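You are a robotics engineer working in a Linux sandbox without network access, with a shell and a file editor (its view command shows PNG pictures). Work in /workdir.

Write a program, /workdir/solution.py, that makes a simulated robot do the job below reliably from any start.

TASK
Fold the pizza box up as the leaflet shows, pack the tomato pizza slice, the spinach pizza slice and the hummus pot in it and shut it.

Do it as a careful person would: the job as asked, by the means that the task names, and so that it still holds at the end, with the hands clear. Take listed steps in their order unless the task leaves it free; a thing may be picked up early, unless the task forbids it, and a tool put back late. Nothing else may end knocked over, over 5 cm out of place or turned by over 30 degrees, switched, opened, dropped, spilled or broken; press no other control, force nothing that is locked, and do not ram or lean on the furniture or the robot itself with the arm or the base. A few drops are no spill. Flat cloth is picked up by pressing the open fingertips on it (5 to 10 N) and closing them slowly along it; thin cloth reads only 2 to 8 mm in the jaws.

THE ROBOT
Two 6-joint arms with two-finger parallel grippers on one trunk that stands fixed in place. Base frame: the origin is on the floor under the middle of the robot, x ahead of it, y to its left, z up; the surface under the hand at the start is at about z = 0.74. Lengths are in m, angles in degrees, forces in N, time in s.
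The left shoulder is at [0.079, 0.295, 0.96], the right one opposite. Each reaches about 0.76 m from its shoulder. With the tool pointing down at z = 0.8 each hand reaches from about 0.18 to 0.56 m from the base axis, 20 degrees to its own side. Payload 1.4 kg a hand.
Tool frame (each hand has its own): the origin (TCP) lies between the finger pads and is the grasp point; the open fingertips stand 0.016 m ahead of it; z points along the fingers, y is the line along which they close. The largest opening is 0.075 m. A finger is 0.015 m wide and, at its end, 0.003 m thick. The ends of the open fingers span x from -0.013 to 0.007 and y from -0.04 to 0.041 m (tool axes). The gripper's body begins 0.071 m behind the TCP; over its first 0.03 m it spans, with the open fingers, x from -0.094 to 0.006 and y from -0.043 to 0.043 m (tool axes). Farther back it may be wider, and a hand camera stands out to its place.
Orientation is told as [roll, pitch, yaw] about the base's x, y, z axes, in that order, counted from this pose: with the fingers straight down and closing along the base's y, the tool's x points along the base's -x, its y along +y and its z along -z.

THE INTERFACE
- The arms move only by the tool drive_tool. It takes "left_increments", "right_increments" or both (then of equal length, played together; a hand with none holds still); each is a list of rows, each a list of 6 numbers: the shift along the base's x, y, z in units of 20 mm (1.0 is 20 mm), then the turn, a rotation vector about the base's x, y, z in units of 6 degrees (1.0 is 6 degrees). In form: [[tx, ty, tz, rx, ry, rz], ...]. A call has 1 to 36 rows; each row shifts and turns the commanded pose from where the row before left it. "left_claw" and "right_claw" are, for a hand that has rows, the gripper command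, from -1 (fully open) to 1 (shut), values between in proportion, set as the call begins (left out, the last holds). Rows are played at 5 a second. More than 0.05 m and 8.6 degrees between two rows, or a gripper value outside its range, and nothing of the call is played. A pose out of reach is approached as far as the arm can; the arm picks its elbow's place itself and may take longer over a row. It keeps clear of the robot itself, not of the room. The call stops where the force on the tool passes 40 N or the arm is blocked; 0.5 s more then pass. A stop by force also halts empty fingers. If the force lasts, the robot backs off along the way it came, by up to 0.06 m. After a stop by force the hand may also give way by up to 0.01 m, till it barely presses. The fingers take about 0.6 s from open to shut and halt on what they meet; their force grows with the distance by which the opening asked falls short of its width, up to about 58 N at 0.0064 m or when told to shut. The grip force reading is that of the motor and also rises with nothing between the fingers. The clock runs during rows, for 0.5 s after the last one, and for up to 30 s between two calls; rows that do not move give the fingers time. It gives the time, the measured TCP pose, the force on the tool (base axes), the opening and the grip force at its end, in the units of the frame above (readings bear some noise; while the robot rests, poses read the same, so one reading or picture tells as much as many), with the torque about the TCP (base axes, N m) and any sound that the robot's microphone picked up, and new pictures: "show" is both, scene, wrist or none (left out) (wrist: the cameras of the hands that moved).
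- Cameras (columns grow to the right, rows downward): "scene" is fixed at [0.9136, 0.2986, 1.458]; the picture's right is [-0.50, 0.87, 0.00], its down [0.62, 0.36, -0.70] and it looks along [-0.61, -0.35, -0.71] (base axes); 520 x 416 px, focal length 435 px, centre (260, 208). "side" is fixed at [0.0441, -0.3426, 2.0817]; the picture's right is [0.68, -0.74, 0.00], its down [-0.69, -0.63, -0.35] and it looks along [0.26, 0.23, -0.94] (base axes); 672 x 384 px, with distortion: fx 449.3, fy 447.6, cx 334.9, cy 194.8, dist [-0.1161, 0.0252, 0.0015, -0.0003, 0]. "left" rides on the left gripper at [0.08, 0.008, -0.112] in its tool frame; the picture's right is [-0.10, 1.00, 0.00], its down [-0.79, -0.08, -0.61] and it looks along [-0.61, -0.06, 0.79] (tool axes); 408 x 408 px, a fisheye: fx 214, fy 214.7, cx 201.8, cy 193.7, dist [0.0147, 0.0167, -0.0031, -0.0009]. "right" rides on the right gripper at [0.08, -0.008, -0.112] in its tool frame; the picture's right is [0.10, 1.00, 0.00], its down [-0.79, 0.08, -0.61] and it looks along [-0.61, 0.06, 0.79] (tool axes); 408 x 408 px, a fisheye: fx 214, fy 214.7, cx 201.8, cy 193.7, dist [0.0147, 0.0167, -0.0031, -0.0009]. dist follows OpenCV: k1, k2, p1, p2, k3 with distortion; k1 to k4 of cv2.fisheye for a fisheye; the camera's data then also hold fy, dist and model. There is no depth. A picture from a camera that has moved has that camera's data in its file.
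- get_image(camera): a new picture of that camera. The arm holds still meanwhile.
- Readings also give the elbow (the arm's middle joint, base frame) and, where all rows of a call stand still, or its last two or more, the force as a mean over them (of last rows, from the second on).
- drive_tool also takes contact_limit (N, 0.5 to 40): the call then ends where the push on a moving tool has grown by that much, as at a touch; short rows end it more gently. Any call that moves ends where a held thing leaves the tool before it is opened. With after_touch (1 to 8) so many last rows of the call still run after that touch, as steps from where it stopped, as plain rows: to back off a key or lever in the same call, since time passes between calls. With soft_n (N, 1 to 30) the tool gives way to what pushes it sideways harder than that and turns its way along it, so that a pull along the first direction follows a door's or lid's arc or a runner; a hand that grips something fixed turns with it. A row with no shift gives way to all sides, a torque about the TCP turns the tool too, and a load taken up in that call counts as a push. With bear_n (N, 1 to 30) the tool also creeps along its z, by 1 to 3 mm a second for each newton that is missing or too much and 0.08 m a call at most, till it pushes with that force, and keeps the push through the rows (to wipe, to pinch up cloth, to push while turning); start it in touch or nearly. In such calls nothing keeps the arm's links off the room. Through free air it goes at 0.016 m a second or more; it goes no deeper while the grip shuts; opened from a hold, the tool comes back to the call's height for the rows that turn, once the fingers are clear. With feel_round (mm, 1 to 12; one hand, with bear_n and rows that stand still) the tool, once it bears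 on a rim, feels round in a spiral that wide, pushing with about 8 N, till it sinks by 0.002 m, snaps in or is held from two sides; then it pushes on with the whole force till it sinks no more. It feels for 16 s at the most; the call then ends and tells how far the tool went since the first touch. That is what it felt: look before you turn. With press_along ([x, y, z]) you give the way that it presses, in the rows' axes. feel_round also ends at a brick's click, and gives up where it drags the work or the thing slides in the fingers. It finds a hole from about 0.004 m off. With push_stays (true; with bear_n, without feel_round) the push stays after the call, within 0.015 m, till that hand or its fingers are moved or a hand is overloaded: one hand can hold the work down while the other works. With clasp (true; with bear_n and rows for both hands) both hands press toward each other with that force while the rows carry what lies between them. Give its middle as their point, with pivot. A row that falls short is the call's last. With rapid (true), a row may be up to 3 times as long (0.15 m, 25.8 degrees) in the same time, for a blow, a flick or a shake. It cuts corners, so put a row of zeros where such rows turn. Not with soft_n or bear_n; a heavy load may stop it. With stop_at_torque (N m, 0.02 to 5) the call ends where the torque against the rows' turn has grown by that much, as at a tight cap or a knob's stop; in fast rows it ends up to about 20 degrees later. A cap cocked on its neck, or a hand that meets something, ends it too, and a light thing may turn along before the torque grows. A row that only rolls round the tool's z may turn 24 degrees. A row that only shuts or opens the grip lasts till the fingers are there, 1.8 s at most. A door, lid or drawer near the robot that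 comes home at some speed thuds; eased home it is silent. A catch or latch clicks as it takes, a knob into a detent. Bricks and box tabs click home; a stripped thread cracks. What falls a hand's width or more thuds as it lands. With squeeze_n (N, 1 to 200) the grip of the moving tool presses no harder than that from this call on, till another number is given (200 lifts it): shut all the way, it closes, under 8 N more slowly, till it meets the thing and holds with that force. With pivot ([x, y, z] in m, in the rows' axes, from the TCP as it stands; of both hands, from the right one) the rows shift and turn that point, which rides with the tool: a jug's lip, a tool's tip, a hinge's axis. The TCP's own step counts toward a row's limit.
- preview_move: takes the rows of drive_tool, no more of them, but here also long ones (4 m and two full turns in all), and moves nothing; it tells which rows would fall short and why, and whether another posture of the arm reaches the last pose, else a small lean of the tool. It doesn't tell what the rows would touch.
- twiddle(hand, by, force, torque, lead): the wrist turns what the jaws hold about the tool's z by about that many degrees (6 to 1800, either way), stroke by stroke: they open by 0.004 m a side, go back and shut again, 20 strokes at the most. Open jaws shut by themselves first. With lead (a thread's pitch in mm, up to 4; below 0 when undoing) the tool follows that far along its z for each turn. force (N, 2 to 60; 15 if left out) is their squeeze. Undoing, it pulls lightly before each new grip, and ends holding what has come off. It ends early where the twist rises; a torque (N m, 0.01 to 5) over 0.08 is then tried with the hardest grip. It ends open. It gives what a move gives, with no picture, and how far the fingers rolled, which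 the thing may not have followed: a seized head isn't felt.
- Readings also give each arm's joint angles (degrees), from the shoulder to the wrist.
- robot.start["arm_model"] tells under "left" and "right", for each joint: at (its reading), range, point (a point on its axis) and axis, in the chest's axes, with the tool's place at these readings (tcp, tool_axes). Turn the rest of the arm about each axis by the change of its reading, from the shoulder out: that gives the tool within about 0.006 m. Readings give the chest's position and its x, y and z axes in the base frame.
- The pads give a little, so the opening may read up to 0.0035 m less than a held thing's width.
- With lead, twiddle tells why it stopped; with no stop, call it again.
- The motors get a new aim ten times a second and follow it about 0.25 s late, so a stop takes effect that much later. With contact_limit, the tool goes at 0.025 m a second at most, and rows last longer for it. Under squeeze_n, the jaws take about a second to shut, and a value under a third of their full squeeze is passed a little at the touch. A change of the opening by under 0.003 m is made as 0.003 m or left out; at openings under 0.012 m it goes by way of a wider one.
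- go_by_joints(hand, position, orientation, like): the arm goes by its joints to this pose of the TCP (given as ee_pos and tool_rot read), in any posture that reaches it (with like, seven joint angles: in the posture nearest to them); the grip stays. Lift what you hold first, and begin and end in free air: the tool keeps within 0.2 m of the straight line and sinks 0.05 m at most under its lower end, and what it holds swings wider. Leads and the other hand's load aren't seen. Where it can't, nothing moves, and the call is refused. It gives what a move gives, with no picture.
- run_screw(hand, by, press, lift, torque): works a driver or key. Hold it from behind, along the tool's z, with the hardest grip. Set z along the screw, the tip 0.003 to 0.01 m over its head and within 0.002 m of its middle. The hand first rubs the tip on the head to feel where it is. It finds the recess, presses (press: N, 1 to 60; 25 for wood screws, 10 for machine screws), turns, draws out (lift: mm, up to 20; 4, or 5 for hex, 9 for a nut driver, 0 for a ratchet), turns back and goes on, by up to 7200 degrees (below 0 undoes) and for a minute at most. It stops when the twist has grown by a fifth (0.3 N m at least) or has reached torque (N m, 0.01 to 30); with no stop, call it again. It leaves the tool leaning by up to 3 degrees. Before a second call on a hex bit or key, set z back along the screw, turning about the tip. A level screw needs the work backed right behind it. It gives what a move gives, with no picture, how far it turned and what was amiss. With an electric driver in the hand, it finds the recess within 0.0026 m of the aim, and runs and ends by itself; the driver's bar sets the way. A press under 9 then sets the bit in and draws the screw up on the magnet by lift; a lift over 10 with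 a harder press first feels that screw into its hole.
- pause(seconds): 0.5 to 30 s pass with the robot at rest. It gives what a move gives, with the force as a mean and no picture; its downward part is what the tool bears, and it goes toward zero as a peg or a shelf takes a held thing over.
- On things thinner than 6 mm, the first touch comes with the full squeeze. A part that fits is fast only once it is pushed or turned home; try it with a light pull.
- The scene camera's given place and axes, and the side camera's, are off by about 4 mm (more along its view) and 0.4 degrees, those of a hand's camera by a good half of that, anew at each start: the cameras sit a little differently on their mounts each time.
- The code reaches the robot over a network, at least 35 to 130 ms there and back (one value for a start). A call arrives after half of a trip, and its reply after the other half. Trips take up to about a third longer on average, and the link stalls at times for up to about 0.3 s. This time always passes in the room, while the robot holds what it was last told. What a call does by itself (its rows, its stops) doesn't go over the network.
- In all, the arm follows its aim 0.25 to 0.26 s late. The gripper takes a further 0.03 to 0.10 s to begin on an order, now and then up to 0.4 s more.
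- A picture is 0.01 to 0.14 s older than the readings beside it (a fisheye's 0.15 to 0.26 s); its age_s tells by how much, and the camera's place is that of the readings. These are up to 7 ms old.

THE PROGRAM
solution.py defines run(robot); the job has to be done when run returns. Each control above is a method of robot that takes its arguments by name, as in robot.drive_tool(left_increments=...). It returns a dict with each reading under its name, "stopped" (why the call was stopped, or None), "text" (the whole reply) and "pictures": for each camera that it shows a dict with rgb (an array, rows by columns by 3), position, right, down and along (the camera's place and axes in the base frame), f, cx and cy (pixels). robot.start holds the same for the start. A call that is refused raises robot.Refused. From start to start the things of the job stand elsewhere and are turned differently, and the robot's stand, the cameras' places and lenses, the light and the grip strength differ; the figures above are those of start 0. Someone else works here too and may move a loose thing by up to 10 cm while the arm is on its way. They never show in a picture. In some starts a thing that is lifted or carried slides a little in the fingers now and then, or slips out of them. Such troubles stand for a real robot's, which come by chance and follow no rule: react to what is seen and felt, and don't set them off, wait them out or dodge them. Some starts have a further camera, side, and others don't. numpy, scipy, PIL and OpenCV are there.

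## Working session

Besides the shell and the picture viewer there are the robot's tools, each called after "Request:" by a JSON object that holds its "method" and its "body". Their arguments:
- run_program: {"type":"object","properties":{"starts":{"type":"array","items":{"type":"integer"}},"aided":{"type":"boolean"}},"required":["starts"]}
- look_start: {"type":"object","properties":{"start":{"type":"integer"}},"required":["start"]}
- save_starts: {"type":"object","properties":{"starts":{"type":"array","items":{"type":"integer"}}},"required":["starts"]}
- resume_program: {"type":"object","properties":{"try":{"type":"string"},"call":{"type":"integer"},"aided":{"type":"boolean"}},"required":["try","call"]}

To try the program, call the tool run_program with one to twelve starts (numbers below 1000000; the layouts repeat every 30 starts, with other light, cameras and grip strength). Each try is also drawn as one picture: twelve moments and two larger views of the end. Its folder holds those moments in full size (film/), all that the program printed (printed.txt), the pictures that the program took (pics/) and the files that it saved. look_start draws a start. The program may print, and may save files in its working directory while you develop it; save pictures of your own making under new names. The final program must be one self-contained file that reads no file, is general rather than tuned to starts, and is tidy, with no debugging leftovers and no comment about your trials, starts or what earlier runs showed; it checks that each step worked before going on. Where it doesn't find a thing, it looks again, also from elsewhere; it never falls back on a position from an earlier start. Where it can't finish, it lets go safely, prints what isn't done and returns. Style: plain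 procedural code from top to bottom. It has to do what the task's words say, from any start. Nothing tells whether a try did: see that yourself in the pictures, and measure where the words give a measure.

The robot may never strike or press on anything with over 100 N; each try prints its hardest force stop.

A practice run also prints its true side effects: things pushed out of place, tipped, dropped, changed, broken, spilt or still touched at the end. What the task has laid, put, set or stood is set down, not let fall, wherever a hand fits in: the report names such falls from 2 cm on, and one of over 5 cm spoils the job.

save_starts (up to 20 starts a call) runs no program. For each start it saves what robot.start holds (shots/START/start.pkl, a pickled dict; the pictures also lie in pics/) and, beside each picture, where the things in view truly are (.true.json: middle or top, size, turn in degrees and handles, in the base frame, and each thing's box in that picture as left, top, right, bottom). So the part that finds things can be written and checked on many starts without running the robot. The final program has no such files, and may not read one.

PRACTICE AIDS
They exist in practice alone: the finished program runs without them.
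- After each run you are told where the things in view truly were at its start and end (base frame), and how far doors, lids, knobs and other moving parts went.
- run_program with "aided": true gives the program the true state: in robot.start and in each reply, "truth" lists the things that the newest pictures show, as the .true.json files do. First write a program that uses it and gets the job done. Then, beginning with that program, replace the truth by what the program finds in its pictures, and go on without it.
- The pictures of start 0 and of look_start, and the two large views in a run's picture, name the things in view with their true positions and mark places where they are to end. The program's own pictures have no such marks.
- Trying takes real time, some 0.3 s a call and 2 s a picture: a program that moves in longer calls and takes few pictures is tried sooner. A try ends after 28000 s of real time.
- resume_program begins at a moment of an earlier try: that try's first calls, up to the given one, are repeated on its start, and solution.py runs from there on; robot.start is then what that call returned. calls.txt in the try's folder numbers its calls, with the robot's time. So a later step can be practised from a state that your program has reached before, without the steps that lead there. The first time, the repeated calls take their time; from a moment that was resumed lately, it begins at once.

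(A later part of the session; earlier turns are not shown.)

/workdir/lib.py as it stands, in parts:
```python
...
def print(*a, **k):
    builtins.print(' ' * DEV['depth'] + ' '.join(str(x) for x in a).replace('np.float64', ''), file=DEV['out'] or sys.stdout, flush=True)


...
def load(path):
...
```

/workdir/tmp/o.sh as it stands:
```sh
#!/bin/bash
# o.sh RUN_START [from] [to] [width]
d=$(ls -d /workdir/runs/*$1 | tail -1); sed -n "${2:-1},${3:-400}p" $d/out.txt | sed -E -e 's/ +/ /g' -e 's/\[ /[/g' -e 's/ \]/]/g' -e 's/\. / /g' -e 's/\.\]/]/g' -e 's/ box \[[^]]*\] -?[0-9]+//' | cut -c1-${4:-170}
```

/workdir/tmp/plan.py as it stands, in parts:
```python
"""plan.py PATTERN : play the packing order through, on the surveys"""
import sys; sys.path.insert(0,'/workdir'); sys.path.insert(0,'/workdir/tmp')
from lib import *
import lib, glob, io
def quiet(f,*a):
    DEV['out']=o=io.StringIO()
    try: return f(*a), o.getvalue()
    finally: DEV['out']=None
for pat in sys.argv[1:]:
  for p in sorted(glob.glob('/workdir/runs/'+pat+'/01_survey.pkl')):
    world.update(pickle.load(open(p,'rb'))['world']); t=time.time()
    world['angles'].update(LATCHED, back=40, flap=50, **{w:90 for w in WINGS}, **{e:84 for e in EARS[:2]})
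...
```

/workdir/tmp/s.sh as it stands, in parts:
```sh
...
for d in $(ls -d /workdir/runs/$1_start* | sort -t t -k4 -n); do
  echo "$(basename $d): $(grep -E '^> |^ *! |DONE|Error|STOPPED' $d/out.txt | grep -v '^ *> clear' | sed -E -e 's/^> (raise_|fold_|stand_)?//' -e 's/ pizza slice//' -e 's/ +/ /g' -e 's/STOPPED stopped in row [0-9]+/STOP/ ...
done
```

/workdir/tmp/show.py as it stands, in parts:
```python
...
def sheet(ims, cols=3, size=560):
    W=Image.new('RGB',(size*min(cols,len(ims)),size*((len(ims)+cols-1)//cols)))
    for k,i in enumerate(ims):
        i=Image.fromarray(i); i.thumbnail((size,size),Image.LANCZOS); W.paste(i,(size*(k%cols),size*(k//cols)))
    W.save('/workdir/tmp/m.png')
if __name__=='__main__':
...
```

```bash
cd /workdir; sed -n 140,243p src/dev.py | cut -c1-200
```

```text
def find_food(name, views, near=None, reach=0.34):
    keep = []
    global search_food
    plain = search_food
    def spy(*a):
        keep.append(plain(*a)); return keep[-1]
    search_food = spy
    try:
        ok = _find_food(name, views) if near is None else _find_food(name, views, near, reach)
    finally:
        search_food = plain
    T, score = keep[-1]
    t = DEV['things'].get(name)
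    err = '' if t is None else f"err {((T[:2, 3] - t['centre'][:2]) * 1000).round(0)}" + ('' if name == POT else f" {(heading(T) - t['yaw'] + 180) % 360 - 180:.0f}")
    if not ok or score < 0.65 or near is None or t and name != POT and abs((heading(T) - t['yaw'] + 180) % 360 - 180) > 90:
        print(f"food#{len(DEV.setdefault('food', []))} {name[:6]} {score:.2f} {'' if ok else 'MISSED'} {err}")
    DEV.setdefault('food', []).append(dict(name=name, views=[slim(v) for v in views], near=near, T=T, score=score, true=copy.deepcopy(t), box=world['box']))
    return ok


def food_truth():
    B = true_box()
    out = []
    for n in FOOD_SIZE:
        t = DEV['things'].get(n)
        if t:
            p = apply(inverse(B), t['centre']) * 1000
            out.append(f"{n[0]} {p.round(0)} {(t['yaw'] - heading(B)) % 180:.0f}" + (f" tilt {t['tilt']}" if t['tilt'] else ''))
    return ' | '.join(out)


def peek(hand, tag='', at=TIP):
    if DEV['peek']:
        world['robot'].get_image(camera='scene' if DEV['peek'] > 1 else hand)
    r = world['reply']
    B = true_box()
    if B is not None and np.linalg.norm(B[:2, 3] - DEV.get('was', B)[:2, 3]) > 0.0025 or B is not None and 'was' not in DEV:
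        tag = f"(box {(B[:2, 3] * 1000).round(0)} {heading(B):.0f}) " + tag
        DEV['was'] = B
    print(f"{tag} {hand[0]} at {where(hand, at).round(1)} F {(world[hand]['push'][:3] @ world['box'][:3, :3]).round(1)} w {opening(hand):.1f}/{r[hand + '_grasp_force']:.0f} {changes()}")


def save(name):
    state = {k: v for k, v in world.items() if k != 'robot'}
    pickle.dump(dict(world=state, call=ncall(), angles=DEV['angles'], things=DEV['things']), open(name + '.pkl', 'wb'))
    print('saved', name, 'at call', ncall(), 't', world['reply']['t'])


def load(path):
    import glob
    robot = world['robot']
    found = [pickle.load(open(p, 'rb')) for p in glob.glob('/workdir/runs/' + path + '.pkl')]
    s = min(found, key=lambda s: sum(np.abs(np.array(s['world']['reply'][h + '_ee_pos']) - robot.start[h + '_ee_pos']).sum() for h in HANDS))
    world.update(s['world'])
    for h in HANDS:
        world[h].setdefault('adrift', False)
    world.setdefault('packed', {})
    world.setdefault('attempts', [])
    world.update(robot=robot, reply=robot.start)
    DEV.update(base=s['call'], angles=s['angles'], things=s['things'], shown=dict(s['angles']))


def traced(f, keep):
    @functools.wraps(f)
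    def g(*a, **k):
        args = ' '.join(str(x) for x in a if isinstance(x, (str, int)))
        print('>', f.__name__, args)
        DEV['depth'] += 1
        try:
            result = f(*a, **k)
        except Exception as e:
            print('!', type(e).__name__, e)
            raise
        finally:
            DEV['depth'] -= 1
        if keep:
            n = DEV['count'] = DEV.get('count', 0) + 1
            save(f'{n:02d}_' + (f.__name__ + '_' + args).strip('_').replace(' ', '_'))
        return result
    return g


for _n in 'survey raise_near_side raise_far_side fold_ears fold_front raise_lid_parts stand_back pack_next shut_lid'.split():
    if _n in globals():
        globals()[_n] = traced(globals()[_n], True)
for _n in 'clear_hands carry_box slide_blank first_lift press_down sweep twist_ear scoop prebend roll seat raise_back fetch lower_lid tuck pick put draw_in'.split():
    if _n in globals():
        globals()[_n] = traced(globals()[_n], False)


def dev_run(robot):
    DEV.update(out=open('out.txt', 'w'), robot=robot)
    t0 = time.time()
    take_truth(robot.start)
    start_arms(Spy(robot))
    try:
        script()
    except BaseException:
        print(traceback.format_exc()[-1500:])
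    finally:
        print(f'end: call {ncall()} t {world["reply"]["t"]} real {time.time() - t0:.0f} s cpu {time.process_time():.0f} s')
        pickle.dump(DEV['log'], open('log.pkl', 'wb'))
        pickle.dump(DEV.get('food', []), open('food.pkl', 'wb'))
        pickle.dump(DEV.get('drive', []), open('drive.pkl', 'wb'))
```

```bash
cd /workdir; cat tmp/blk2.py | head -40; ls runs | tail -30 | tr '\n' ' '; grep -h "STOPPED" runs/104_*/out.txt | sed -E 's/row [0-9]+/row N/; s/^ +//' | sort | uniq -c
```

```text
import pickle,glob,sys,numpy as np,collections
np.set_printoptions(suppress=True,precision=1,linewidth=200)
R=[]
for f in sorted(glob.glob('/workdir/runs/100_start*/drive.pkl')):
    for r in pickle.load(open(f,'rb')):
        r['run']=f.split('/')[-2][9:]; R.append(r)
def after(r): return r['gap']-r['went'][:3]*1000
B=[r for r in R if r['stopped'] and 'blocked' in r['stopped']]
def show(r):
    print(r['run'],r['hand'][0],f"gap {np.linalg.norm(after(r)):.0f} {after(r).round(0)} turn {np.linalg.norm(r['turn']):.0f} lead {r['lead']} went {np.linalg.norm(r['went'][:3])*1000:.1f}/{np.degrees(np.linalg.norm(r['went'][3:])):.1f} F {np.linalg.norm(r['force']):.0f} steps {(np.linalg.norm(r['rows'][:,:3],axis=1)*20).round(0).astype(int)} {(r['stopped'] or '')[11:17]}",r['line'][-2].split(':')[0], r['line'][-1].split(':')[0])
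seen=set()
for r in B:
    key=(r['run'],r['line'][-1],r['line'][-2],len(r['rows']))
    if key not in seen: seen.add(key); show(r)
print()
N=sorted([r for r in R if not r['stopped']],key=lambda r:-np.linalg.norm(after(r)))
cnt=collections.Counter()
for r in N[:400]:
    key=(r['hand'],r['line'][-1],r['line'][-2])
    cnt[key]+=1
    if cnt[key]<=3: show(r)
print('----')
for r in N[:60:3]:
    if r['hand']=='left': show(r)
print()
for r in sorted([r for r in N if r['hand']=='right'],key=lambda r:-abs(r['lead'][2]))[:12]: show(r)
097_start4 098_start7 099_start7 100_start10 100_start11 100_start12 100_start13 100_start14 100_start15 100_start16 100_start17 100_start18 100_start19 100_start8 100_start9 101_start9 102_start9 103_start18 104_start13 104_start19 104_start20 104_start21 104_start22 104_start23 104_start24 104_start25 104_start26 104_start27 104_start28 104_start29      21 STOPPED stopped in row N (left hand): the arm was blocked (hand on something outside); the command
      1 STOPPED stopped in row N (left hand): the arm was blocked; the commanded pose is now the measured 
      1 STOPPED stopped in row N (left hand): the force on the tool passed its limit at 40 N (the readings
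      1 STOPPED stopped in row N (left hand): the held thing left the tool; the commanded pose is now the 
     44 STOPPED stopped in row N (right hand): the arm was blocked (hand on something outside); the comman
      4 STOPPED stopped in row N (right hand): the force on the tool passed its limit at 40 N (the reading
      3 STOPPED stopped in row N (right hand): the held thing left the tool; the commanded pose is now the
```

```bash
cd /workdir; cat > tmp/blk3.py <<'EOF'
import pickle,glob,sys,numpy as np,collections
np.set_printoptions(suppress=True,precision=1,linewidth=200)
R=[]
for f in sorted(glob.glob('/workdir/runs/10[04]_start*/drive.pkl')):
    for r in pickle.load(open(f,'rb')):
        r['run']=f.split('/')[-2]; R.append(r)
def after(r): return r['gap']-r['went'][:3]*1000
for r in R:
    r['G']=np.linalg.norm(after(r)); r['A']=np.linalg.norm(r['turn']-np.degrees(r['went'][3:])); r['b']=bool(r['stopped'] and 'blocked' in r['stopped'])
    r['trav']=np.linalg.norm(r['rows'][:,:3].sum(0))*20; r['W']=np.linalg.norm(r['went'][:3])*1000
    r['F']=np.linalg.norm(r['force'])
import matplotlib; matplotlib.use('Agg'); import matplotlib.pyplot as plt
fig,ax=plt.subplots(2,3,figsize=(13,8))
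S=[r for r in R if r['G']>60]
for a,(k1,k2) in zip(ax.ravel(),[('G','A'),('G','trav'),('G','W'),('G','F'),('G','L3'),('G','n')]):
    for r in S: r['L3']=np.abs(r['lead']).max(); r['n']=len(r['rows'])
    for b,c in((False,'c'),(True,'r')):
        for h,m in (('left','x'),('right','.')):
            X=[r for r in S if r['b']==b and r['hand']==h]
            a.plot([r[k1] for r in X],[r[k2] for r in X],c+m,ms=4)
    a.set_xlabel(k1); a.set_ylabel(k2)
plt.tight_layout(); plt.savefig('/workdir/tmp/m.png',dpi=75)
EOF
python3 tmp/blk3.py
```

```text
Traceback (most recent call last):
  File "/workdir/tmp/blk3.py", line 12, in <module>
    import matplotlib; matplotlib.use('Agg'); import matplotlib.pyplot as plt
    ^^^^^^^^^^^^^^^^^
ModuleNotFoundError: No module named 'matplotlib'
```

```bash
cd /workdir; cat > tmp/plot.py <<'EOF'
import numpy as np, cv2
def scatter(sets, xl, yl, W=420, H=320):
    im=np.full((H,W,3),255,np.uint8)
    P=np.vstack([np.array(p,float).reshape(-1,2) for p,_ in sets]); lo,hi=P.min(0),P.max(0); hi=hi+1e-6
    f=lambda p:(int(35+(p[0]-lo[0])/(hi[0]-lo[0])*(W-45)),int(H-25-(p[1]-lo[1])/(hi[1]-lo[1])*(H-40)))
    for t in np.linspace(0,1,6):
        v=lo+t*(hi-lo); x,y=f(v)
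        cv2.line(im,(x,10),(x,H-25),(230,230,230)); cv2.line(im,(35,y),(W-10,y),(230,230,230))
        cv2.putText(im,f'{v[0]:.3g}',(x-12,H-12),0,0.35,(0,0,0)); cv2.putText(im,f'{v[1]:.3g}',(0,y+4),0,0.35,(0,0,0))
    for p,c in sets:
        for q in np.array(p,float).reshape(-1,2): cv2.circle(im,f(q),2,c,-1)
    cv2.putText(im,f'{yl} vs {xl}',(45,12),0,0.45,(0,0,0))
    return im
EOF
python3 - <<'EOF'
import re
s=open('/workdir/tmp/blk3.py').read()
s=s[:s.index('import matplotlib')]
s+='''
sys.path.insert(0,'/workdir/tmp')
from plot import *
S=[r for r in R if r['G']>60]
for r in S: r['L3']=np.abs(r['lead']).max(); r['n']=len(r['rows']); r['GA']=r['G']+r['A']*np.pi/180*100
ims=[]
for k1,k2 in [('G','A'),('G','trav'),('G','W'),('G','F'),('G','L3'),('G','n')]:
    ims.append(scatter([([(r[k1],r[k2]) for r in S if r['b']==b and r['hand']==h],c) for b,h,c in ((False,'left',(200,200,0)),(False,'right',(0,200,0)),(True,'left',(255,0,255)),(True,'right',(0,0,255)))],k1,k2))
cv2.imwrite('/workdir/tmp/m.png',np.vstack([np.hstack(ims[:3]),np.hstack(ims[3:])]))
'''
open('/workdir/tmp/blk3.py','w').write(s)
EOF
python3 tmp/blk3.py
```

```text
(no output)
```

View /workdir/tmp/m.png

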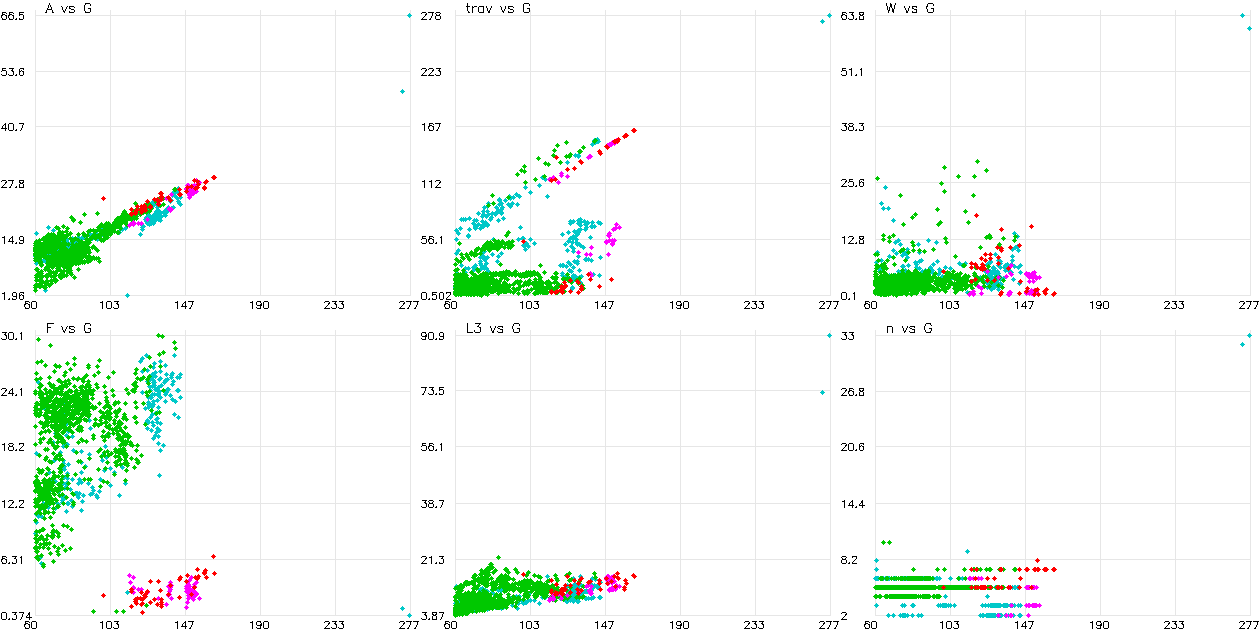

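```bash
cd /workdir; python3 - <<'EOF'
s=open('/workdir/tmp/blk3.py').read()
s=s[:s.index("sys.path.insert")]
s+='''
S=[r for r in R if r['G']>90 and r['G']<200 and (r['b'] or not r['stopped'])]
y=np.array([r['b'] for r in S]); print(len(S),y.sum())
feat={'G':lambda r:r['G'],'A':lambda r:r['A'],'norm':lambda r:np.linalg.norm(r['lead']),'sum':lambda r:np.abs(r['lead']).sum(),'max':lambda r:np.abs(r['lead']).max(),
 'gx':lambda r:abs(after(r)[0]),'gz':lambda r:abs(after(r)[2]),'gxy':lambda r:np.linalg.norm(after(r)[:2]),'G0':lambda r:np.linalg.norm(r['gap']),'A0':lambda r:np.linalg.norm(r['turn'])}
for j in range(6): feat['l%d'%j]=lambda r,j=j:abs(r['lead'][j])
for k,f in feat.items():
    x=np.array([f(r) for r in S]); best=min(((((x>t)!=y).sum()),t) for t in np.unique(x))
    print(k,best,'blocked min',np.sort(x[y])[:4],'free max',np.sort(x[~y])[-4:])
def show(r):
    print(r['run'],r['call'],r['hand'][0],f"gap {r['G']:.0f} {after(r).round(0)} turn {r['A']:.0f} lead {r['lead']} went {r['W']:.1f} dt {r['dt']:.1f} F {r['F']:.0f} steps {(np.linalg.norm(r['rows'][:,:3],axis=1)*20).round(0).astype(int)} {(r['stopped'] or '')[11:17]}",r['line'][-2].split(':')[0], r['line'][-1].split(':')[0])
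for r in sorted([r for r in S if r['b']],key=lambda r:r['G'])[:14]: show(r)
print()
for r in sorted([r for r in S if not r['b']],key=lambda r:-r['G'])[:14]: show(r)
'''
open('/workdir/tmp/blk4.py','w').write(s)
EOF
python3 tmp/blk4.py
```

```text
482 107
G (np.int64(57), np.float64(143.17707089107708)) blocked min [ 99.9 114.8 115.5 115.7] free max [143.2 143.5 143.9 144.1]
A (np.int64(56), np.float64(23.515792036905886)) blocked min [17.9 18.1 18.1 18.2] free max [25.8 26.2 26.3 26.6]
norm (np.int64(101), np.float64(17.292206624232186)) blocked min [11.2 11.4 11.4 11.6] free max [20.7 20.8 21.  21.8]
sum (np.int64(102), np.float64(33.215129066791846)) blocked min [19.4 20.3 20.6 20.6] free max [40.4 41.1 42.  42. ]
max (np.int64(103), np.float64(14.844128935572748)) blocked min [8.5 8.8 9.  9. ] free max [17.  17.1 17.2 18.1]
gx (np.int64(80), np.float64(101.90822263369952)) blocked min [42.  42.1 43.2 45.5] free max [114.1 115.4 120.  122.1]
gz (np.int64(100), np.float64(99.34127634794488)) blocked min [ 0.7 56.3 59.6 59.6] free max [101.  105.8 110.8 113.2]
gxy (np.int64(52), np.float64(107.53533300917665)) blocked min [77.3 77.3 77.7 78. ] free max [115.1 115.5 120.6 122.3]
G0 (np.int64(79), np.float64(143.64125621037468)) blocked min [100.4 108.9 109.6 111.4] free max [153.1 153.9 154.  155.2]
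A0 (np.int64(76), np.float64(24.278211978461837)) blocked min [13.  13.2 13.7 14. ] free max [28.  28.  28.1 28.4]
l0 (np.int64(107), np.float64(2.686055054239958)) blocked min [0. 0. 0. 0.] free max [2.4 2.6 2.7 2.7]
l1 (np.int64(107), np.float64(9.675699662290405)) blocked min [1.2 1.5 1.6 1.8] free max [9.3 9.4 9.4 9.7]
l2 (np.int64(107), np.float64(18.123203468029217)) blocked min [2.5 2.5 2.7 2.9] free max [17.  17.1 17.2 18.1]
l3 (np.int64(78), np.float64(13.120288562273794)) blocked min [0.1 0.1 0.1 0.1] free max [15.8 16.1 16.6 16.9]
l4 (np.int64(107), np.float64(15.743618078884367)) blocked min [1.6 2.  2.  2.1] free max [13.3 14.  15.3 15.7]
l5 (np.int64(107), np.float64(4.1251751741745295)) blocked min [1.1 1.1 1.3 1.4] free max [3.7 3.7 3.9 4.1]
104_start23 735 r gap 100 [-98. -18.   1.] turn 24 lead [-0.1  4.8  2.5 16.6  1.6  2.8] went 5.5 dt 2.1 F 2 steps [21 24 12 18  0] row 5  sweep go
104_start13 123 l gap 115 [-46.  62. -85.] turn 18 lead [ 0.2  4.9  3.9  8.5  3.3 -1.6] went 0.3 dt 2.2 F 5 steps [ 9 28 33 32 31  0] row 6  raise_side press_down
104_start13 124 l gap 115 [-46.  63. -85.] turn 18 lead [ 0.2  4.9  3.6  9.1  3.7 -1.6] went 0.5 dt 2.3 F 4 steps [ 8 28 33 32 31  0] row 6  raise_side press_down
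104_start22 476 r gap 116 [-98.  -8. -61.] turn 22 lead [ 0.5  4.8  2.5 14.5 -4.4  2.9] went 3.1 dt 2.5 F 3 steps [14 22 22 23 23 37  0] row 7  start_panel first_lift
100_start18 133 r gap 116 [-91. -27. -66.] turn 21 lead [ 1.9  3.  10.9 -1.1 -2.7  1.8] went 7.3 dt 2.0 F 1 steps [2 2 1 1 0] row 5  start_panel first_lift
104_start23 669 r gap 116 [-98.  -4. -63.] turn 20 lead [-0.9  1.9 11.5 -0.4 -4.8  1.5] went 6.4 dt 2.6 F 3 steps [5 4 1 1 0] row 5  start_panel first_lift
104_start13 125 l gap 117 [-46.  64. -86.] turn 19 lead [ 0.2  5.   3.4  9.8  3.7 -1.6] went 0.1 dt 2.3 F 3 steps [ 6 29 31 31 30  0] row 6  raise_side press_down
104_start13 101 l gap 117 [-45.  63. -88.] turn 18 lead [ 0.2  5.5  3.2  9.   3.4 -1.6] went 1.0 dt 2.3 F 3 steps [ 6 28 32 31 30  0] row 6  raise_side press_down
104_start13 67 l gap 117 [-42.  66. -87.] turn 18 lead [-0.1  4.9  3.9  8.8  4.3 -1.8] went 0.5 dt 2.2 F 3 steps [ 8 28 33 32 31  0] row 6  raise_side press_down
104_start13 68 l gap 117 [-42.  66. -87.] turn 18 lead [ 0.   4.9  3.9  9.   4.3 -1.8] went 0.2 dt 2.3 F 4 steps [ 8 28 33 32 31  0] row 6  raise_side press_down
104_start23 670 r gap 118 [-98.  -8. -66.] turn 21 lead [-0.6  4.6  4.4 10.8 -2.7  1.5] went 3.6 dt 2.6 F 2 steps [18 45 25 25 37  0] row 6  start_panel first_lift
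104_start24 132 r gap 118 [-90. -25. -72.] turn 21 lead [ 1.9  3.7 10.2 -0.7 -2.1  2. ] went 7.1 dt 2.1 F 2 steps [2 2 1 1 0] row 5  start_panel first_lift
104_start24 444 r gap 119 [-102.   -6.  -60.] turn 21 lead [ 0.2  4.6  5.7 13.2 -3.4  3.5] went 18.2 dt 2.5 F 2 steps [ 9 26 26 45 23 23  0] row 7  start_panel first_lift
104_start22 628 r gap 119 [-103.  -10.  -60.] turn 22 lead [ 1.5  2.6 10.4  1.6 -2.7  3.2] went 6.4 dt 2.1 F 2 steps [5 5 1 2 0] row 5  start_panel first_lift

100_start12 51 l gap 144 [-53.  91. -98.] turn 24 lead [-0.   8.6  4.6  9.  14.  -3.7] went 6.8 dt 1.2 F 23 steps [36 36  0]  brace lean_on
100_start18 606 l gap 144 [-60.  86. -98.] turn 23 lead [ 0.8  9.4  5.2  7.3  8.5 -2.3] went 5.1 dt 1.2 F 26 steps [38  0]  brace lean_on
100_start15 529 l gap 143 [-61.  88. -96.] turn 23 lead [ 0.7  9.3  5.2  7.   8.7 -2.1] went 2.7 dt 1.0 F 26 steps [20  0]  brace lean_on
100_start18 260 l gap 143 [-53.  99. -89.] turn 27 lead [ 0.   7.7  4.5 12.8 12.4 -3.5] went 6.3 dt 1.2 F 21 steps [36 36  0]  brace lean_on
100_start9 76 l gap 143 [-56.  87. -99.] turn 23 lead [ 0.   8.4  4.6 10.4 12.3 -3.2] went 10.1 dt 1.6 F 24 steps [38 38 38 38  0]  brace lean_on
100_start12 150 l gap 143 [-51. 101. -87.] turn 26 lead [-0.1  7.9  4.6 13.1 12.8 -3.4] went 13.5 dt 1.6 F 24 steps [39 39 39 39  0]  brace lean_on
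100_start18 65 l gap 142 [-61.  88. -94.] turn 24 lead [-0.1  8.3  4.6 11.5 12.4 -3.5] went 11.2 dt 1.6 F 26 steps [38 38 38 38  0]  brace lean_on
100_start11 54 l gap 141 [-63.  93. -86.] turn 25 lead [-0.   6.9  4.2 14.8  7.  -2.8] went 10.9 dt 1.5 F 23 steps [38 38 38 38  0]  brace lean_on
104_start22 480 r gap 141 [-120.  -12.  -73.] turn 26 lead [ 0.5  7.   4.9 15.6 -6.3  2.5] went 13.5 dt 2.5 F 29 steps [14 29 29 36 24 24  0]  start_panel first_lift
100_start14 149 l gap 140 [-56.  98. -84.] turn 25 lead [-0.1  7.8  4.6 13.1 12.9 -3.4] went 14.1 dt 1.6 F 28 steps [38 38 38 38  0]  brace lean_on
100_start15 211 l gap 140 [-55.  96. -87.] turn 26 lead [-0.1  7.6  4.  12.9 11.8 -3.5] went 6.6 dt 1.1 F 22 steps [34 34  0]  brace lean_on
104_start23 417 r gap 140 [-122.   -7.  -69.] turn 26 lead [ 0.3  6.8  4.4 16.9 -4.7  3. ] went 12.4 dt 2.0 F 29 steps [ 9 30 30 38 23 23  0]  start_panel first_lift
100_start17 510 l gap 140 [-56.  87. -95.] turn 22 lead [ 0.6  9.3  4.5  7.1  8.3 -2.3] went 3.6 dt 1.0 F 25 steps [20  0]  brace lean_on
100_start11 147 l gap 140 [-46.  98. -89.] turn 25 lead [-0.1  7.5  4.2 12.3 11.7 -3.2] went 7.9 dt 1.2 F 26 steps [34 34  0]  brace lean_on
```

```bash
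cd /workdir; python3 - <<'EOF'
s=open('/workdir/tmp/blk3.py').read()
s=s[:s.index("sys.path.insert")]
s+='''
def show(r):
    print(r['run'][4:],r['call'],r['hand'][0],f"G {r['G']:.0f} {after(r).round(0)} A {r['A']:.0f} lead {r['lead']} F {r['F']:.0f} {np.array(r['force'])} push {np.linalg.norm(r['push'][:3]):.0f} st {(np.linalg.norm(r['rows'][:,:3],axis=1)*20).round(0).astype(int)} {(r['stopped'] or '')[11:17]}", r['line'][-1].split(':')[0])
S=[r for r in R if r['G']>95 and r['G']<200 and not r['stopped']]
for r in sorted(S,key=lambda r:r['F']-0.12*r['G'])[:12]: show(r)
print()
n=0
for i,r in enumerate(R):
    if r['b'] and not R[i-1]['stopped'] and r['hand']=='right' and R[i-1]['hand']=='right' and n<12:
        n+=1; show(R[i-1]); show(r)
'''
open('/workdir/tmp/blk4.py','w').write(s)
EOF
python3 tmp/blk4.py
```

```text
start19 192 l G 113 [ -6.   0. 113.] A 2 lead [ 0.1 -9.7 -6.9 15.8 -1.6 -0.4] F 3 [ 1.6 -0.9 -2. ] push 0 st [ 5 23 20 20 20 11  6  3  0]  move
start19 58 l G 132 [ -41.   75. -101.] A 21 lead [-0.1  6.6  3.6  9.9  6.8 -2.3] F 15 [-0.2 -0.6 15.1] push 25 st [25  0]  lean_on
start19 57 l G 109 [-34.  57. -86.] A 16 lead [ 0.1  5.9  3.3  7.5  5.4 -1.8] F 13 [ 2.7 -3.3 12.3] push 12 st [ 5 35 24 25 25  0]  press_down
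start13 142 l G 112 [-44.  62. -83.] A 17 lead [ 0.1  5.5  3.5  9.2  3.5 -1.4] F 14 [-2.4  3.6 13.6] push 12 st [ 6 30 30 30 29  0]  press_down
start27 140 r G 112 [-89. -26. -64.] A 20 lead [ 1.9  3.2 10.3  1.1 -2.2  2. ] F 15 [ 6.6 -0.2 13. ] push 19 st [3 4 1 1 0]  first_lift
start23 683 l G 96 [-30.  56. -73.] A 15 lead [-0.2  5.9  3.5  5.5  4.8 -1.4] F 13 [-0.4 -0.5 12.8] push 13 st [ 4 36 16 18 19  0]  press_down
start17 39 l G 95 [-41.  55. -66.] A 16 lead [ 0.3  5.4  2.6  9.5  4.4 -1.8] F 13 [ 2.2 -0.9 12.8] push 12 st [ 3 31 23 24 24  0]  press_down
start8 50 l G 104 [-53.  63. -63.] A 18 lead [ 0.   4.9  3.  11.   3.  -1.9] F 14 [ 0.6  0.8 14.1] push 12 st [ 4 33 21 22 23  0]  press_down
start15 53 l G 97 [-48.  56. -63.] A 17 lead [ 0.2  4.9  2.8  9.7  3.4 -1.8] F 13 [ 1.2 -1.3 13.3] push 12 st [ 5 28 22 23 23  0]  press_down
start19 114 r G 117 [-93. -13. -71.] A 20 lead [ 1.5  2.9 11.9 -1.  -2.2  3.2] F 16 [ 4.2  1.1 15.4] push 19 st [2 1 1 2 0]  first_lift
start23 144 l G 132 [-38.  88. -91.] A 23 lead [ 0.   6.8  4.  10.8  9.5 -2.7] F 18 [-0.1 -1.1 17.8] push 25 st [25 25  0]  lean_on
start27 141 r G 120 [-89. -31. -73.] A 22 lead [ 1.9  5.5  9.5  0.8 -1.4  1.8] F 17 [ 4.6 -0.8 15.9] push 17 st [6 3 7 3 0]  first_lift

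start17 471 r G 113 [-97.  -1. -59.] A 20 lead [ 1.1  2.9 11.  -0.1 -3.4  3.3] F 16 [ 5.6 -0.6 15.2] push 20 st [3 1 2 3 0]  first_lift
start17 472 r G 122 [-102.   -4.  -66.] A 22 lead [ 1.1  3.5 10.5  0.2 -2.8  2.7] F 2 [-0.5  0.1  1.5] push 19 st [2 2 1 1 0] row 5  first_lift
start18 132 r G 107 [-85. -23. -60.] A 18 lead [ 1.8  2.7 11.7 -2.3 -3.   3.1] F 18 [ 4.5  0.5 17.1] push 20 st [2 3 2 2 0]  first_lift
start18 133 r G 116 [-91. -27. -66.] A 21 lead [ 1.9  3.  10.9 -1.1 -2.7  1.8] F 1 [0.9 0.9 0.2] push 19 st [2 2 1 1 0] row 5  first_lift
start18 520 r G 110 [-93.   0. -59.] A 19 lead [ 0.8  2.4 12.4 -2.4 -3.7  3. ] F 19 [ 4.9 -1.6 18.3] push 22 st [1 3 4 4 0]  first_lift
start18 521 r G 123 [-104.   -4.  -65.] A 22 lead [ 0.9  2.9 11.4 -0.5 -3.3  3.2] F 2 [ 1.  -0.4  1.8] push 20 st [2 1 2 2 0] row 5  first_lift
start18 542 r G 113 [-97.  -3. -58.] A 20 lead [ 0.8  2.9 11.4 -0.9 -3.5  3.3] F 20 [ 4.3 -0.6 19.8] push 20 st [1 3 2 2 0]  first_lift
start18 543 r G 122 [-103.   -7.  -65.] A 22 lead [ 0.7  3.6 10.2  0.3 -2.9  3.5] F 2 [0.3 0.1 2. ] push 19 st [1 2 1 2 0] row 5  first_lift
start9 464 r G 119 [-100.   -6.  -65.] A 21 lead [ 0.6  2.5 12.3 -0.6 -3.4  2.9] F 18 [ 6.   0.2 17.3] push 22 st [3 5 4 4 0]  first_lift
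start9 465 r G 133 [-110.   -7.  -74.] A 24 lead [ 0.6  2.9 11.5  1.2 -2.7  2. ] F 1 [ 1.4  0.4 -0.1] push 20 st [3 4 3 2 0] row 5  first_lift
start19 114 r G 117 [-93. -13. -71.] A 20 lead [ 1.5  2.9 11.9 -1.  -2.2  3.2] F 16 [ 4.2  1.1 15.4] push 19 st [2 1 1 2 0]  first_lift
start19 115 r G 122 [-93. -14. -78.] A 21 lead [ 1.4  3.5 10.5 -0.4 -2.   1.7] F 2 [0.6 1.2 0.7] push 17 st [0 2 1 1 0] row 5  first_lift
start21 425 r G 110 [-94.  -2. -57.] A 19 lead [ 1.   3.2 11.3 -1.3 -3.1  3.2] F 18 [ 4.3 -0.8 17.2] push 20 st [2 1 2 3 0]  first_lift
start21 426 r G 121 [-103.   -5.  -63.] A 22 lead [ 1.   3.8 10.7 -0.9 -2.6  2.1] F 2 [ 1.7 -0.1 -1.2] push 19 st [2 3 2 2 0] row 5  first_lift
start22 474 r G 107 [-90.  -6. -56.] A 19 lead [ 0.8  2.  13.  -3.6 -3.7  2. ] F 17 [ 6.  -1.2 16. ] push 22 st [1 5 4 4 0]  first_lift
start22 475 r G 124 [-106.  -10.  -62.] A 23 lead [ 0.9  2.4 12.  -0.1 -3.2  2.3] F 2 [0.7 0.5 2.3] push 20 st [3 6 3 3 0] row 5  first_lift
start22 477 r G 134 [-114.  -15.  -69.] A 24 lead [ 0.   7.5  5.4 12.7 -4.9  1.6] F 24 [-0.9 -1.9 24.1] push 20 st [13 27 27 36 23 23  0]  first_lift
start22 478 r G 131 [-110.  -13.  -69.] A 24 lead [ 0.7  2.8 11.9  0.1 -3.4  1.7] F 2 [0.6 0.5 1.3] push 19 st [22  6  2  2  0] row 5  first_lift
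start22 627 r G 110 [-97.  -6. -53.] A 20 lead [ 1.4  2.  11.4  0.3 -3.3  3.2] F 21 [ 5.  -1.3 20. ] push 20 st [4 7 3 3 0]  first_lift
start22 628 r G 119 [-103.  -10.  -60.] A 22 lead [ 1.5  2.6 10.4  1.6 -2.7  3.2] F 2 [0.4 0.4 2.1] push 19 st [5 5 1 2 0] row 5  first_lift
start23 389 r G 110 [-95.   1. -55.] A 19 lead [ 0.6  1.9 12.8 -1.8 -4.5  1.8] F 19 [ 4.9 -1.7 18.2] push 22 st [3 4 4 4 0]  first_lift
start23 390 r G 122 [-106.   -1.  -60.] A 22 lead [ 0.7  2.4 11.7  0.1 -3.9  2.1] F 1 [ 0.5  0.2 -0.4] push 20 st [2 2 2 2 0] row 5  first_lift
start23 410 r G 106 [-94.   1. -50.] A 19 lead [ 0.7  1.7 12.6 -2.3 -3.6  2.7] F 20 [ 5.  -1.2 19.4] push 22 st [2 6 4 5 0]  first_lift
start23 411 r G 121 [-108.   -2.  -56.] A 22 lead [ 1.   2.  11.8  0.2 -2.9  2.9] F 3 [ 2.2 -0.6  1.5] push 20 st [3 5 3 3 0] row 5  first_lift
```

```bash
cd /workdir; cat tmp/omap.py; cat tmp/lay.py | head -30; grep -h "station" runs/104_start*/out.txt | awk '{print $2}' | sort | uniq -c; for k in 13 19 20 21 22 23 24 25 26 27 28 29; do echo "$k: $(grep -h "station" runs/104_start$k/out.txt | sed -E 's/ *station //; s/ cost / /; s/, here /\//' | uniq | head -8| tr '\n' ';')"; done
```

```text
import sys; sys.path.insert(0,'/workdir')
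from lib import *
import glob
p=glob.glob('/workdir/runs/'+sys.argv[1]+'.pkl')[0]
s=pickle.load(open(p,'rb')); world.update(s['world'])
for n,t in s['things'].items():
    if 'pizza box' not in n: print(n, t.get('centre'), t.get('size'), t.get('yaw'))
pts=obstacles().data
H=np.zeros((65,44),int)
for x,y,z in pts:
    i,j=int(round((x-0.15)/0.01)),int(round((y-0.06)/0.01))
    if 0<=i<65 and 0<=j<44: H[i,j]=max(H[i,j],int((z-0.74)*100+0.5))
for i in range(55,15,-1):
    print(f'{0.15+i*0.01:.2f}', ''.join('.' if h<=0 else str(min(h,9)) for h in H[i,::-1]))
import json,glob,numpy as np
def truth(s):
    d={}
    for f in sorted(glob.glob(f'/workdir/shots/{s}/pics/*.true.json')):
        j=json.load(open(f))
        for t in (j if isinstance(j,list) else j['things']):
            if t['name']=='leaflet' and t['centre'][1]>0.3: continue
            d.setdefault(t['name'],t)
    return d
if __name__=='__main__':
  for s in range(30):
    d=truth(s); b=d['pizza box']; g=lambda n:(d[n]['centre'][:2],int(d[n]['yaw'])) if n in d else None
    print(s,b['centre'][:2],int((b['yaw'])%360-180),'leaf',g('leaflet'),'T',g('tomato pizza slice'),'S',g('spinach pizza slice'),'H',g('hummus pot')[0] if g('hummus pot') else None,'rack',g('drying block'))
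      5 ears
      6 front
      5 lid
      8 near
      7 sides
     25 start
13: start 0.440 -0.223 9 6/100;start 0.440 -0.247 10 7/24;start 0.440 -0.247 10 9/17;start 0.440 -0.235 10 5/10;start 0.440 -0.235 10 4/17;
19: start 0.440 -0.210 -0 5/118;start 0.440 -0.210 -1 2/19;start 0.440 -0.210 -1 2/26;
20: start 0.400 -0.135 7 0/100;sides 0.380 -0.135 8 0/4;
21: start 0.380 -0.135 -14 14/927;sides 0.380 -0.135 4 0/27;ears 0.380 -0.160 4 0/12;near wing 0.380 -0.050 6 0/0;
22: start 0.380 -0.123 -7 0/100;start 0.380 -0.123 -5 0/31;start 0.380 -0.123 -5 0/5;start 0.380 -0.123 -5 0/8;start 0.380 -0.123 -5 0/7;near wing 0.380 -0.050 6 0/0;lid 0.380 -0.038 6 0/8;
23: start 0.390 -0.185 -23 0/100;sides 0.380 -0.185 8 0/0;ears 0.390 -0.160 4 0/3;front 0.340 -0.198 4 1/31;near wing 0.380 -0.062 6 0/607;lid 0.380 -0.062 6 0/3;lid 0.380 -0.062 6 0/24;
24: start 0.440 -0.135 -27 2/300;start 0.440 -0.148 -24 0/22;sides 0.410 -0.160 4 0/304;front 0.380 -0.160 -12 0/107;front 0.380 -0.160 -12 0/12;near wing 0.410 -0.075 10 1/6629;near wing 0.410 -0.062 10 0/37;near wing 0.410 -0.062 10 0/18;
25: start 0.400 -0.160 -1 0/100;ears 0.360 -0.173 12 0/19;ears 0.360 -0.173 12 0/0;front 0.390 -0.173 8 0/314;
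26: start 0.390 -0.148 -24 0/100;sides 0.380 -0.160 8 0/133;ears 0.380 -0.123 8 0/34;front 0.380 -0.135 8 0/1;near wing 0.380 -0.062 6 0/0;lid 0.380 -0.062 6 0/11;lid 0.380 -0.062 6 0/9;
27: start 0.380 -0.160 -5 0/73;start 0.380 -0.160 -2 0/8;start 0.380 -0.160 -2 0/19;sides 0.380 -0.173 8 0/42;
28: near wing 0.380 -0.050 6 0/37;
29: start 0.390 -0.135 -24 0/0;sides 0.380 -0.135 8 0/100;front 0.390 -0.148 8 0/11;
```

```bash
cd /workdir; tmp/o.sh 104_start20 1 400 200 | grep -v "^ *look#.* err \[[^]]*\] -\?[0-9.]* *$" | sed -n '5,75p'
```

```text
saved 01_survey at call 10 t 12.7
> raise_near_side 
 station start 0.400 -0.135 7 cost 0, here 100
 > slide_blank 
 > press_down right -20 -25 8
 > first_lift near side 0 5
 pinched 3.0, inner finger at [-2.8 1 4.1]
 rolled [(2.8), (2.5), (2.0), (-3.5), (-4.6), (-4.6), (-4.6)]
 > press_down left 0 60 25
 look#5 left 0.68 corr [1 2 -3] err [-0 -4] 0.6 {ns: 16} 
 gap [-65.1 81.1 -81.6] turn [19.8 12.3 0.3] lead [-0 6.3 3.7 12.6 6.6 -2.7] steps [41 0] ['brace:1169', 'lean_on:794']
 STOPPED stopped in row 2 (left hand): the arm was blocked (hand on something outside); the command
 gap [-67.2 83.9 -84.8] turn [20.6 12.8 0.5] lead [-0 6.4 4 13.2 7.1 -2.7] steps [34 34 34 34 0] ['brace:1169', 'lean_on:794']
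 STOPPED stopped in row 5 (left hand): the arm was blocked (hand on something outside); the command
 gap [-67.2 83.8 -85] turn [20.7 12.8 0.5] lead [-0.1 6.4 4 13.1 7.1 -2.6] steps [34 34 34 34 0] ['brace:1169', 'lean_on:794']
 STOPPED stopped in row 5 (left hand): the arm was blocked (hand on something outside); the command
 ! Halted a push could not be kept up
 ! Halted a push could not be kept up
> clear_hands 
> raise_near_side 
 > press_down left 0 60 25
 > sweep near side -35 155
 swept to 153 lever 37 extra 3.0
 look#9 right 0.83 corr [-1 -1 -0] err [-1 -1] -0.6 {ns: 94, nfe: -36, nbe: -36} 
saved 02_raise_near_side at call 108 t 226.4
> raise_far_side 
 > first_lift far side 0 5
 pinched 2.6, inner finger at [-4.7 0.6 7]
 rolled [(2.4), (-49.1)]
 > first_lift far side 0
 pinched 2.0, inner finger at [-7.4 0.6 5.4]
 rolled [(-22.1)]
 > first_lift far side 0 3
 pinched -43.6, inner finger at [18.5 1.4 3.3]
 rolled []
 gap [7 1.6 20.6] turn [0.3 -1.7 -0] lead [-0.1 -1.7 -1.3 1.4 0.5 -0] steps [8 24 35 24 26 2 2 0] ['start_panel:1384', 'first_lift:1374']
 STOPPED stopped in row 2 (right hand): the force on the tool passed its limit at 40 N (the reading
 ! Halted stopped in row 2 (right hand): the force on the tool passed its limit at 40 N (the readings are from after the stop); the commanded pose is now the measured one
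 ! Halted stopped in row 2 (right hand): the force on the tool passed its limit at 40 N (the readings are from after the stop); the commanded pose is now the measured one
> clear_hands 
> raise_far_side 
 > first_lift far side 0 5
 pinched -46.4, inner finger at [18.2 0.4 4.1]
 rolled []
 > first_lift far side 0
 pinched 8.1, inner finger at [-10.4 -0.8 1.7]
 gap [-80.7 -25.1 -69.6] turn [-3.9 12.4 1.1] lead [1.8 4.1 9.6 -0.7 -2.8 1.9] steps [4 4 1 1 0] ['start_panel:1384', 'first_lift:1366']
 STOPPED stopped in row 5 (right hand): the held thing left the tool; the commanded pose is now the
 rolled [(7.9), (7.5), (-3.3), (-3.4), (-4.5), (-4.5), (-49.1)]
 station sides 0.380 -0.135 8 cost 0, here 4
 > carry_box 
 look#16 right 0.75 corr [10 4 3] err [7 -4] -0.2 {fs: 12} 
 look#17 right,scene,side 0.85 corr [-2 1 3] err [1 -3] 0.0 {ns: 90} 
 > first_lift inner 0 5
 pinched 0.7, inner finger at [-2.4 2.4 3.8]
 rolled [(0.5), (0.3), (0.1), (-2.8), (-3.0), (-3.1), (-3.2)]
 > press_down left -45 50 25
 look#19 left 0.76 corr [1 3 -2] err [2 -1] 0.3 {inner: 14} 
 > sweep far side -35 155
 swept to 154 lever 31 extra 0.4
 look#21 right 0.63 corr [2 1 1] err [4 -0] 0.7 {fs: 72} OFF {ffe: -18/-1, fs: 93/72}
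saved 03_raise_far_side at call 277 t 529.9
> fold_ears 
 > press_down left 55 172 16
 look#22 left 0.62 corr [2 0 3] err [4 -1] 0.6 OFF {ffe: -19/-1, fs: 91/72}
 > twist_ear far back ear
 look#23 right 0.56 corr [1 0 0] err [4 -0] 0.8 {front: -2, top: -4, inner: 6} OFF {ffe: -19/-1, fs: 90/72, bend: 14/2}
 look#24 right 0.63 corr [-2 1 2] err [2 2] -0.0 {fbe: 84} OFF {ffe: -20/-1, fs: 88/72, fbe: 77/84, bend: 11/0}
 > twist_ear near back ear
 look#25 right 0.77 corr [4 -2 4] err [1 3] -0.5 OFF {ffe: -20/-1, fs: 86/72, fbe: 78/84, bend: 11/0}
 look#26 right 0.81 corr [-0 1 -1] err [3 2] -0.6 {nbe: 84, front: 0} OFF {ffe: -19/-1, fs: 84/72, fbe: 79/84, bend: 10/0}
```

```bash
cd /workdir; tmp/o.sh 104_start20 1 400 170 | sed -n '/> fold_front/,$p' | grep -v "^ *look#.* err \[[^]]*\] -\?[0-9.]* *$" | grep -v " l at " | head -60
```

```text
> fold_front 
 > press_down right -10 -35 22
 look#31 right 0.82 corr [5 -1 5] err [6 -1] -0.8 {front: -1, top: -2, inner: 10} 
 > scoop 
 look#33 left,right 0.89 corr [-1 0 -1] [0 -0 -3] err [4 -1] -0.2 {ns: 88, front: 38, top: 1, inner: 18} 
 > prebend 
 look#35 left,right 0.91 corr [0 -1 -1] [-0 0 1] err [4 -1] -0.4 {top: 50, inner: 14} 
 > roll 
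 look#37 left,right 0.88 corr [2 0 -3] [-1 1 -0] err [3 0] -0.1 {nfe: 86, front: 52, top: 50, inner: 18, ffe: 84, fs: 72} 
saved 05_fold_front at call 405 t 786.7
> fold_front 
 > press_down right -10 -35 22
 > roll 
 look#40 left,right 0.89 corr [1 1 0] [0 0 -4] err [3 1] -0.8 {ns: 90, nfe: 87, front: 52, top: 50, inner: 18, ffe: 84, fs: 72} 
saved 06_fold_front at call 438 t 846.2
> fold_front 
 > press_down right -10 -35 22
 > roll 
 look#43 left,right 0.89 corr [1 0 -0] [2 -0 -4] err [5 2] -0.5 {nfe: 87, front: 52, top: 50, inner: 18, ffe: 84, fs: 72} 
saved 07_fold_front at call 472 t 907.7
> fold_front 
 > press_down right -10 -35 22
 > roll 
 look#46 left,right 0.89 corr [1 1 -0] [1 1 -4] err [4 2] -0.3 {nfe: 87, front: 52, top: 50, inner: 18, ffe: 84, fs: 72} 
saved 08_fold_front at call 505 t 967.0
NOT DONE fold_front
> clear_hands 
end: call 512 t 982.3 real 647 s cpu 53 s
```

```bash
cd /workdir; cat tmp/show.py; cat tmp/refit.py; python3 tmp/show.py 104_start20 21 22 23
```

```text
"""show.py RUN k1 k2 ... : pictures of logged looks with the fitted (green) and true (red) edges"""
import sys; sys.path.insert(0,'/workdir')
from lib import *
from PIL import Image
def draw(v, box, angles, true=None, scale=2):
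    im=cv2.resize(v['picture']['rgb'],None,fx=scale,fy=scale,interpolation=cv2.INTER_CUBIC).copy()
    for A,col in ((true,(255,0,0)),(angles,(0,255,0))):
        if A is None: continue
        _,_,px,_,_,bare=visible_edges(dict({'table':0},**v),placed_panels(box,A),EDGES)
        for p in px: cv2.circle(im,tuple(((p+.5)*scale-.5).round().astype(int).tolist()),1,col,-1)
    return im
def sheet(ims, cols=3, size=560):
    W=Image.new('RGB',(size*min(cols,len(ims)),size*((len(ims)+cols-1)//cols)))
    for k,i in enumerate(ims):
        i=Image.fromarray(i); i.thumbnail((size,size),Image.LANCZOS); W.paste(i,(size*(k%cols),size*(k//cols)))
    W.save('/workdir/tmp/m.png')
if __name__=='__main__':
    ims=[]
    for a in sys.argv[1:]:
        if '_' in a: L=pickle.load(open(f'/workdir/runs/{a}/log.pkl','rb')); continue
        l=L[int(a)]
        for v in l['views']: ims.append(draw(v,l['box'],l['angles'],{**l['angles'],**l['true_angles']}))
    sheet(ims)
"""refit.py RUN k ... : redo logged looks with the present code"""
import sys; sys.path.insert(0,'/workdir'); sys.path.insert(0,'/workdir/tmp')
from lib import *
import lib, show
def redo(l, edit=None):
    p=l['prior']; world.update(box=p['box'],angles=dict(p['angles']),doubts=dict(p['doubts']),play=dict(p['play']),cameras=p['cameras'])
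    if edit: edit()
    n=len(l['views']); views=[fat(v) for v in l['given'][:n]]
    t=time.time(); box,angles,share=lib.fit_state(views,world['box'],l['kw'].get('shift',.002))
    E=inverse(l['true_box'])@box
    off={abbr(k):f"{angles[k]:.0f}/{v:.0f}" for k,v in l['true_angles'].items() if abs(angles[k]-v)>3 and k not in('top','inner')}
    print(f"{share:.2f} err {(E[:2,3]*1000).round(0)} {heading(E):.1f} {off} {time.time()-t:.1f}s")
    return views,box,angles
if __name__=='__main__':
    ims=[]
    for a in sys.argv[1:]:
        if '_' in a: L=pickle.load(open(f'/workdir/runs/{a}/log.pkl','rb')); continue
        views,box,angles=redo(L[int(a)]); ims+=[show.draw(v,box,angles) for v in views]
    show.sheet(ims)
```

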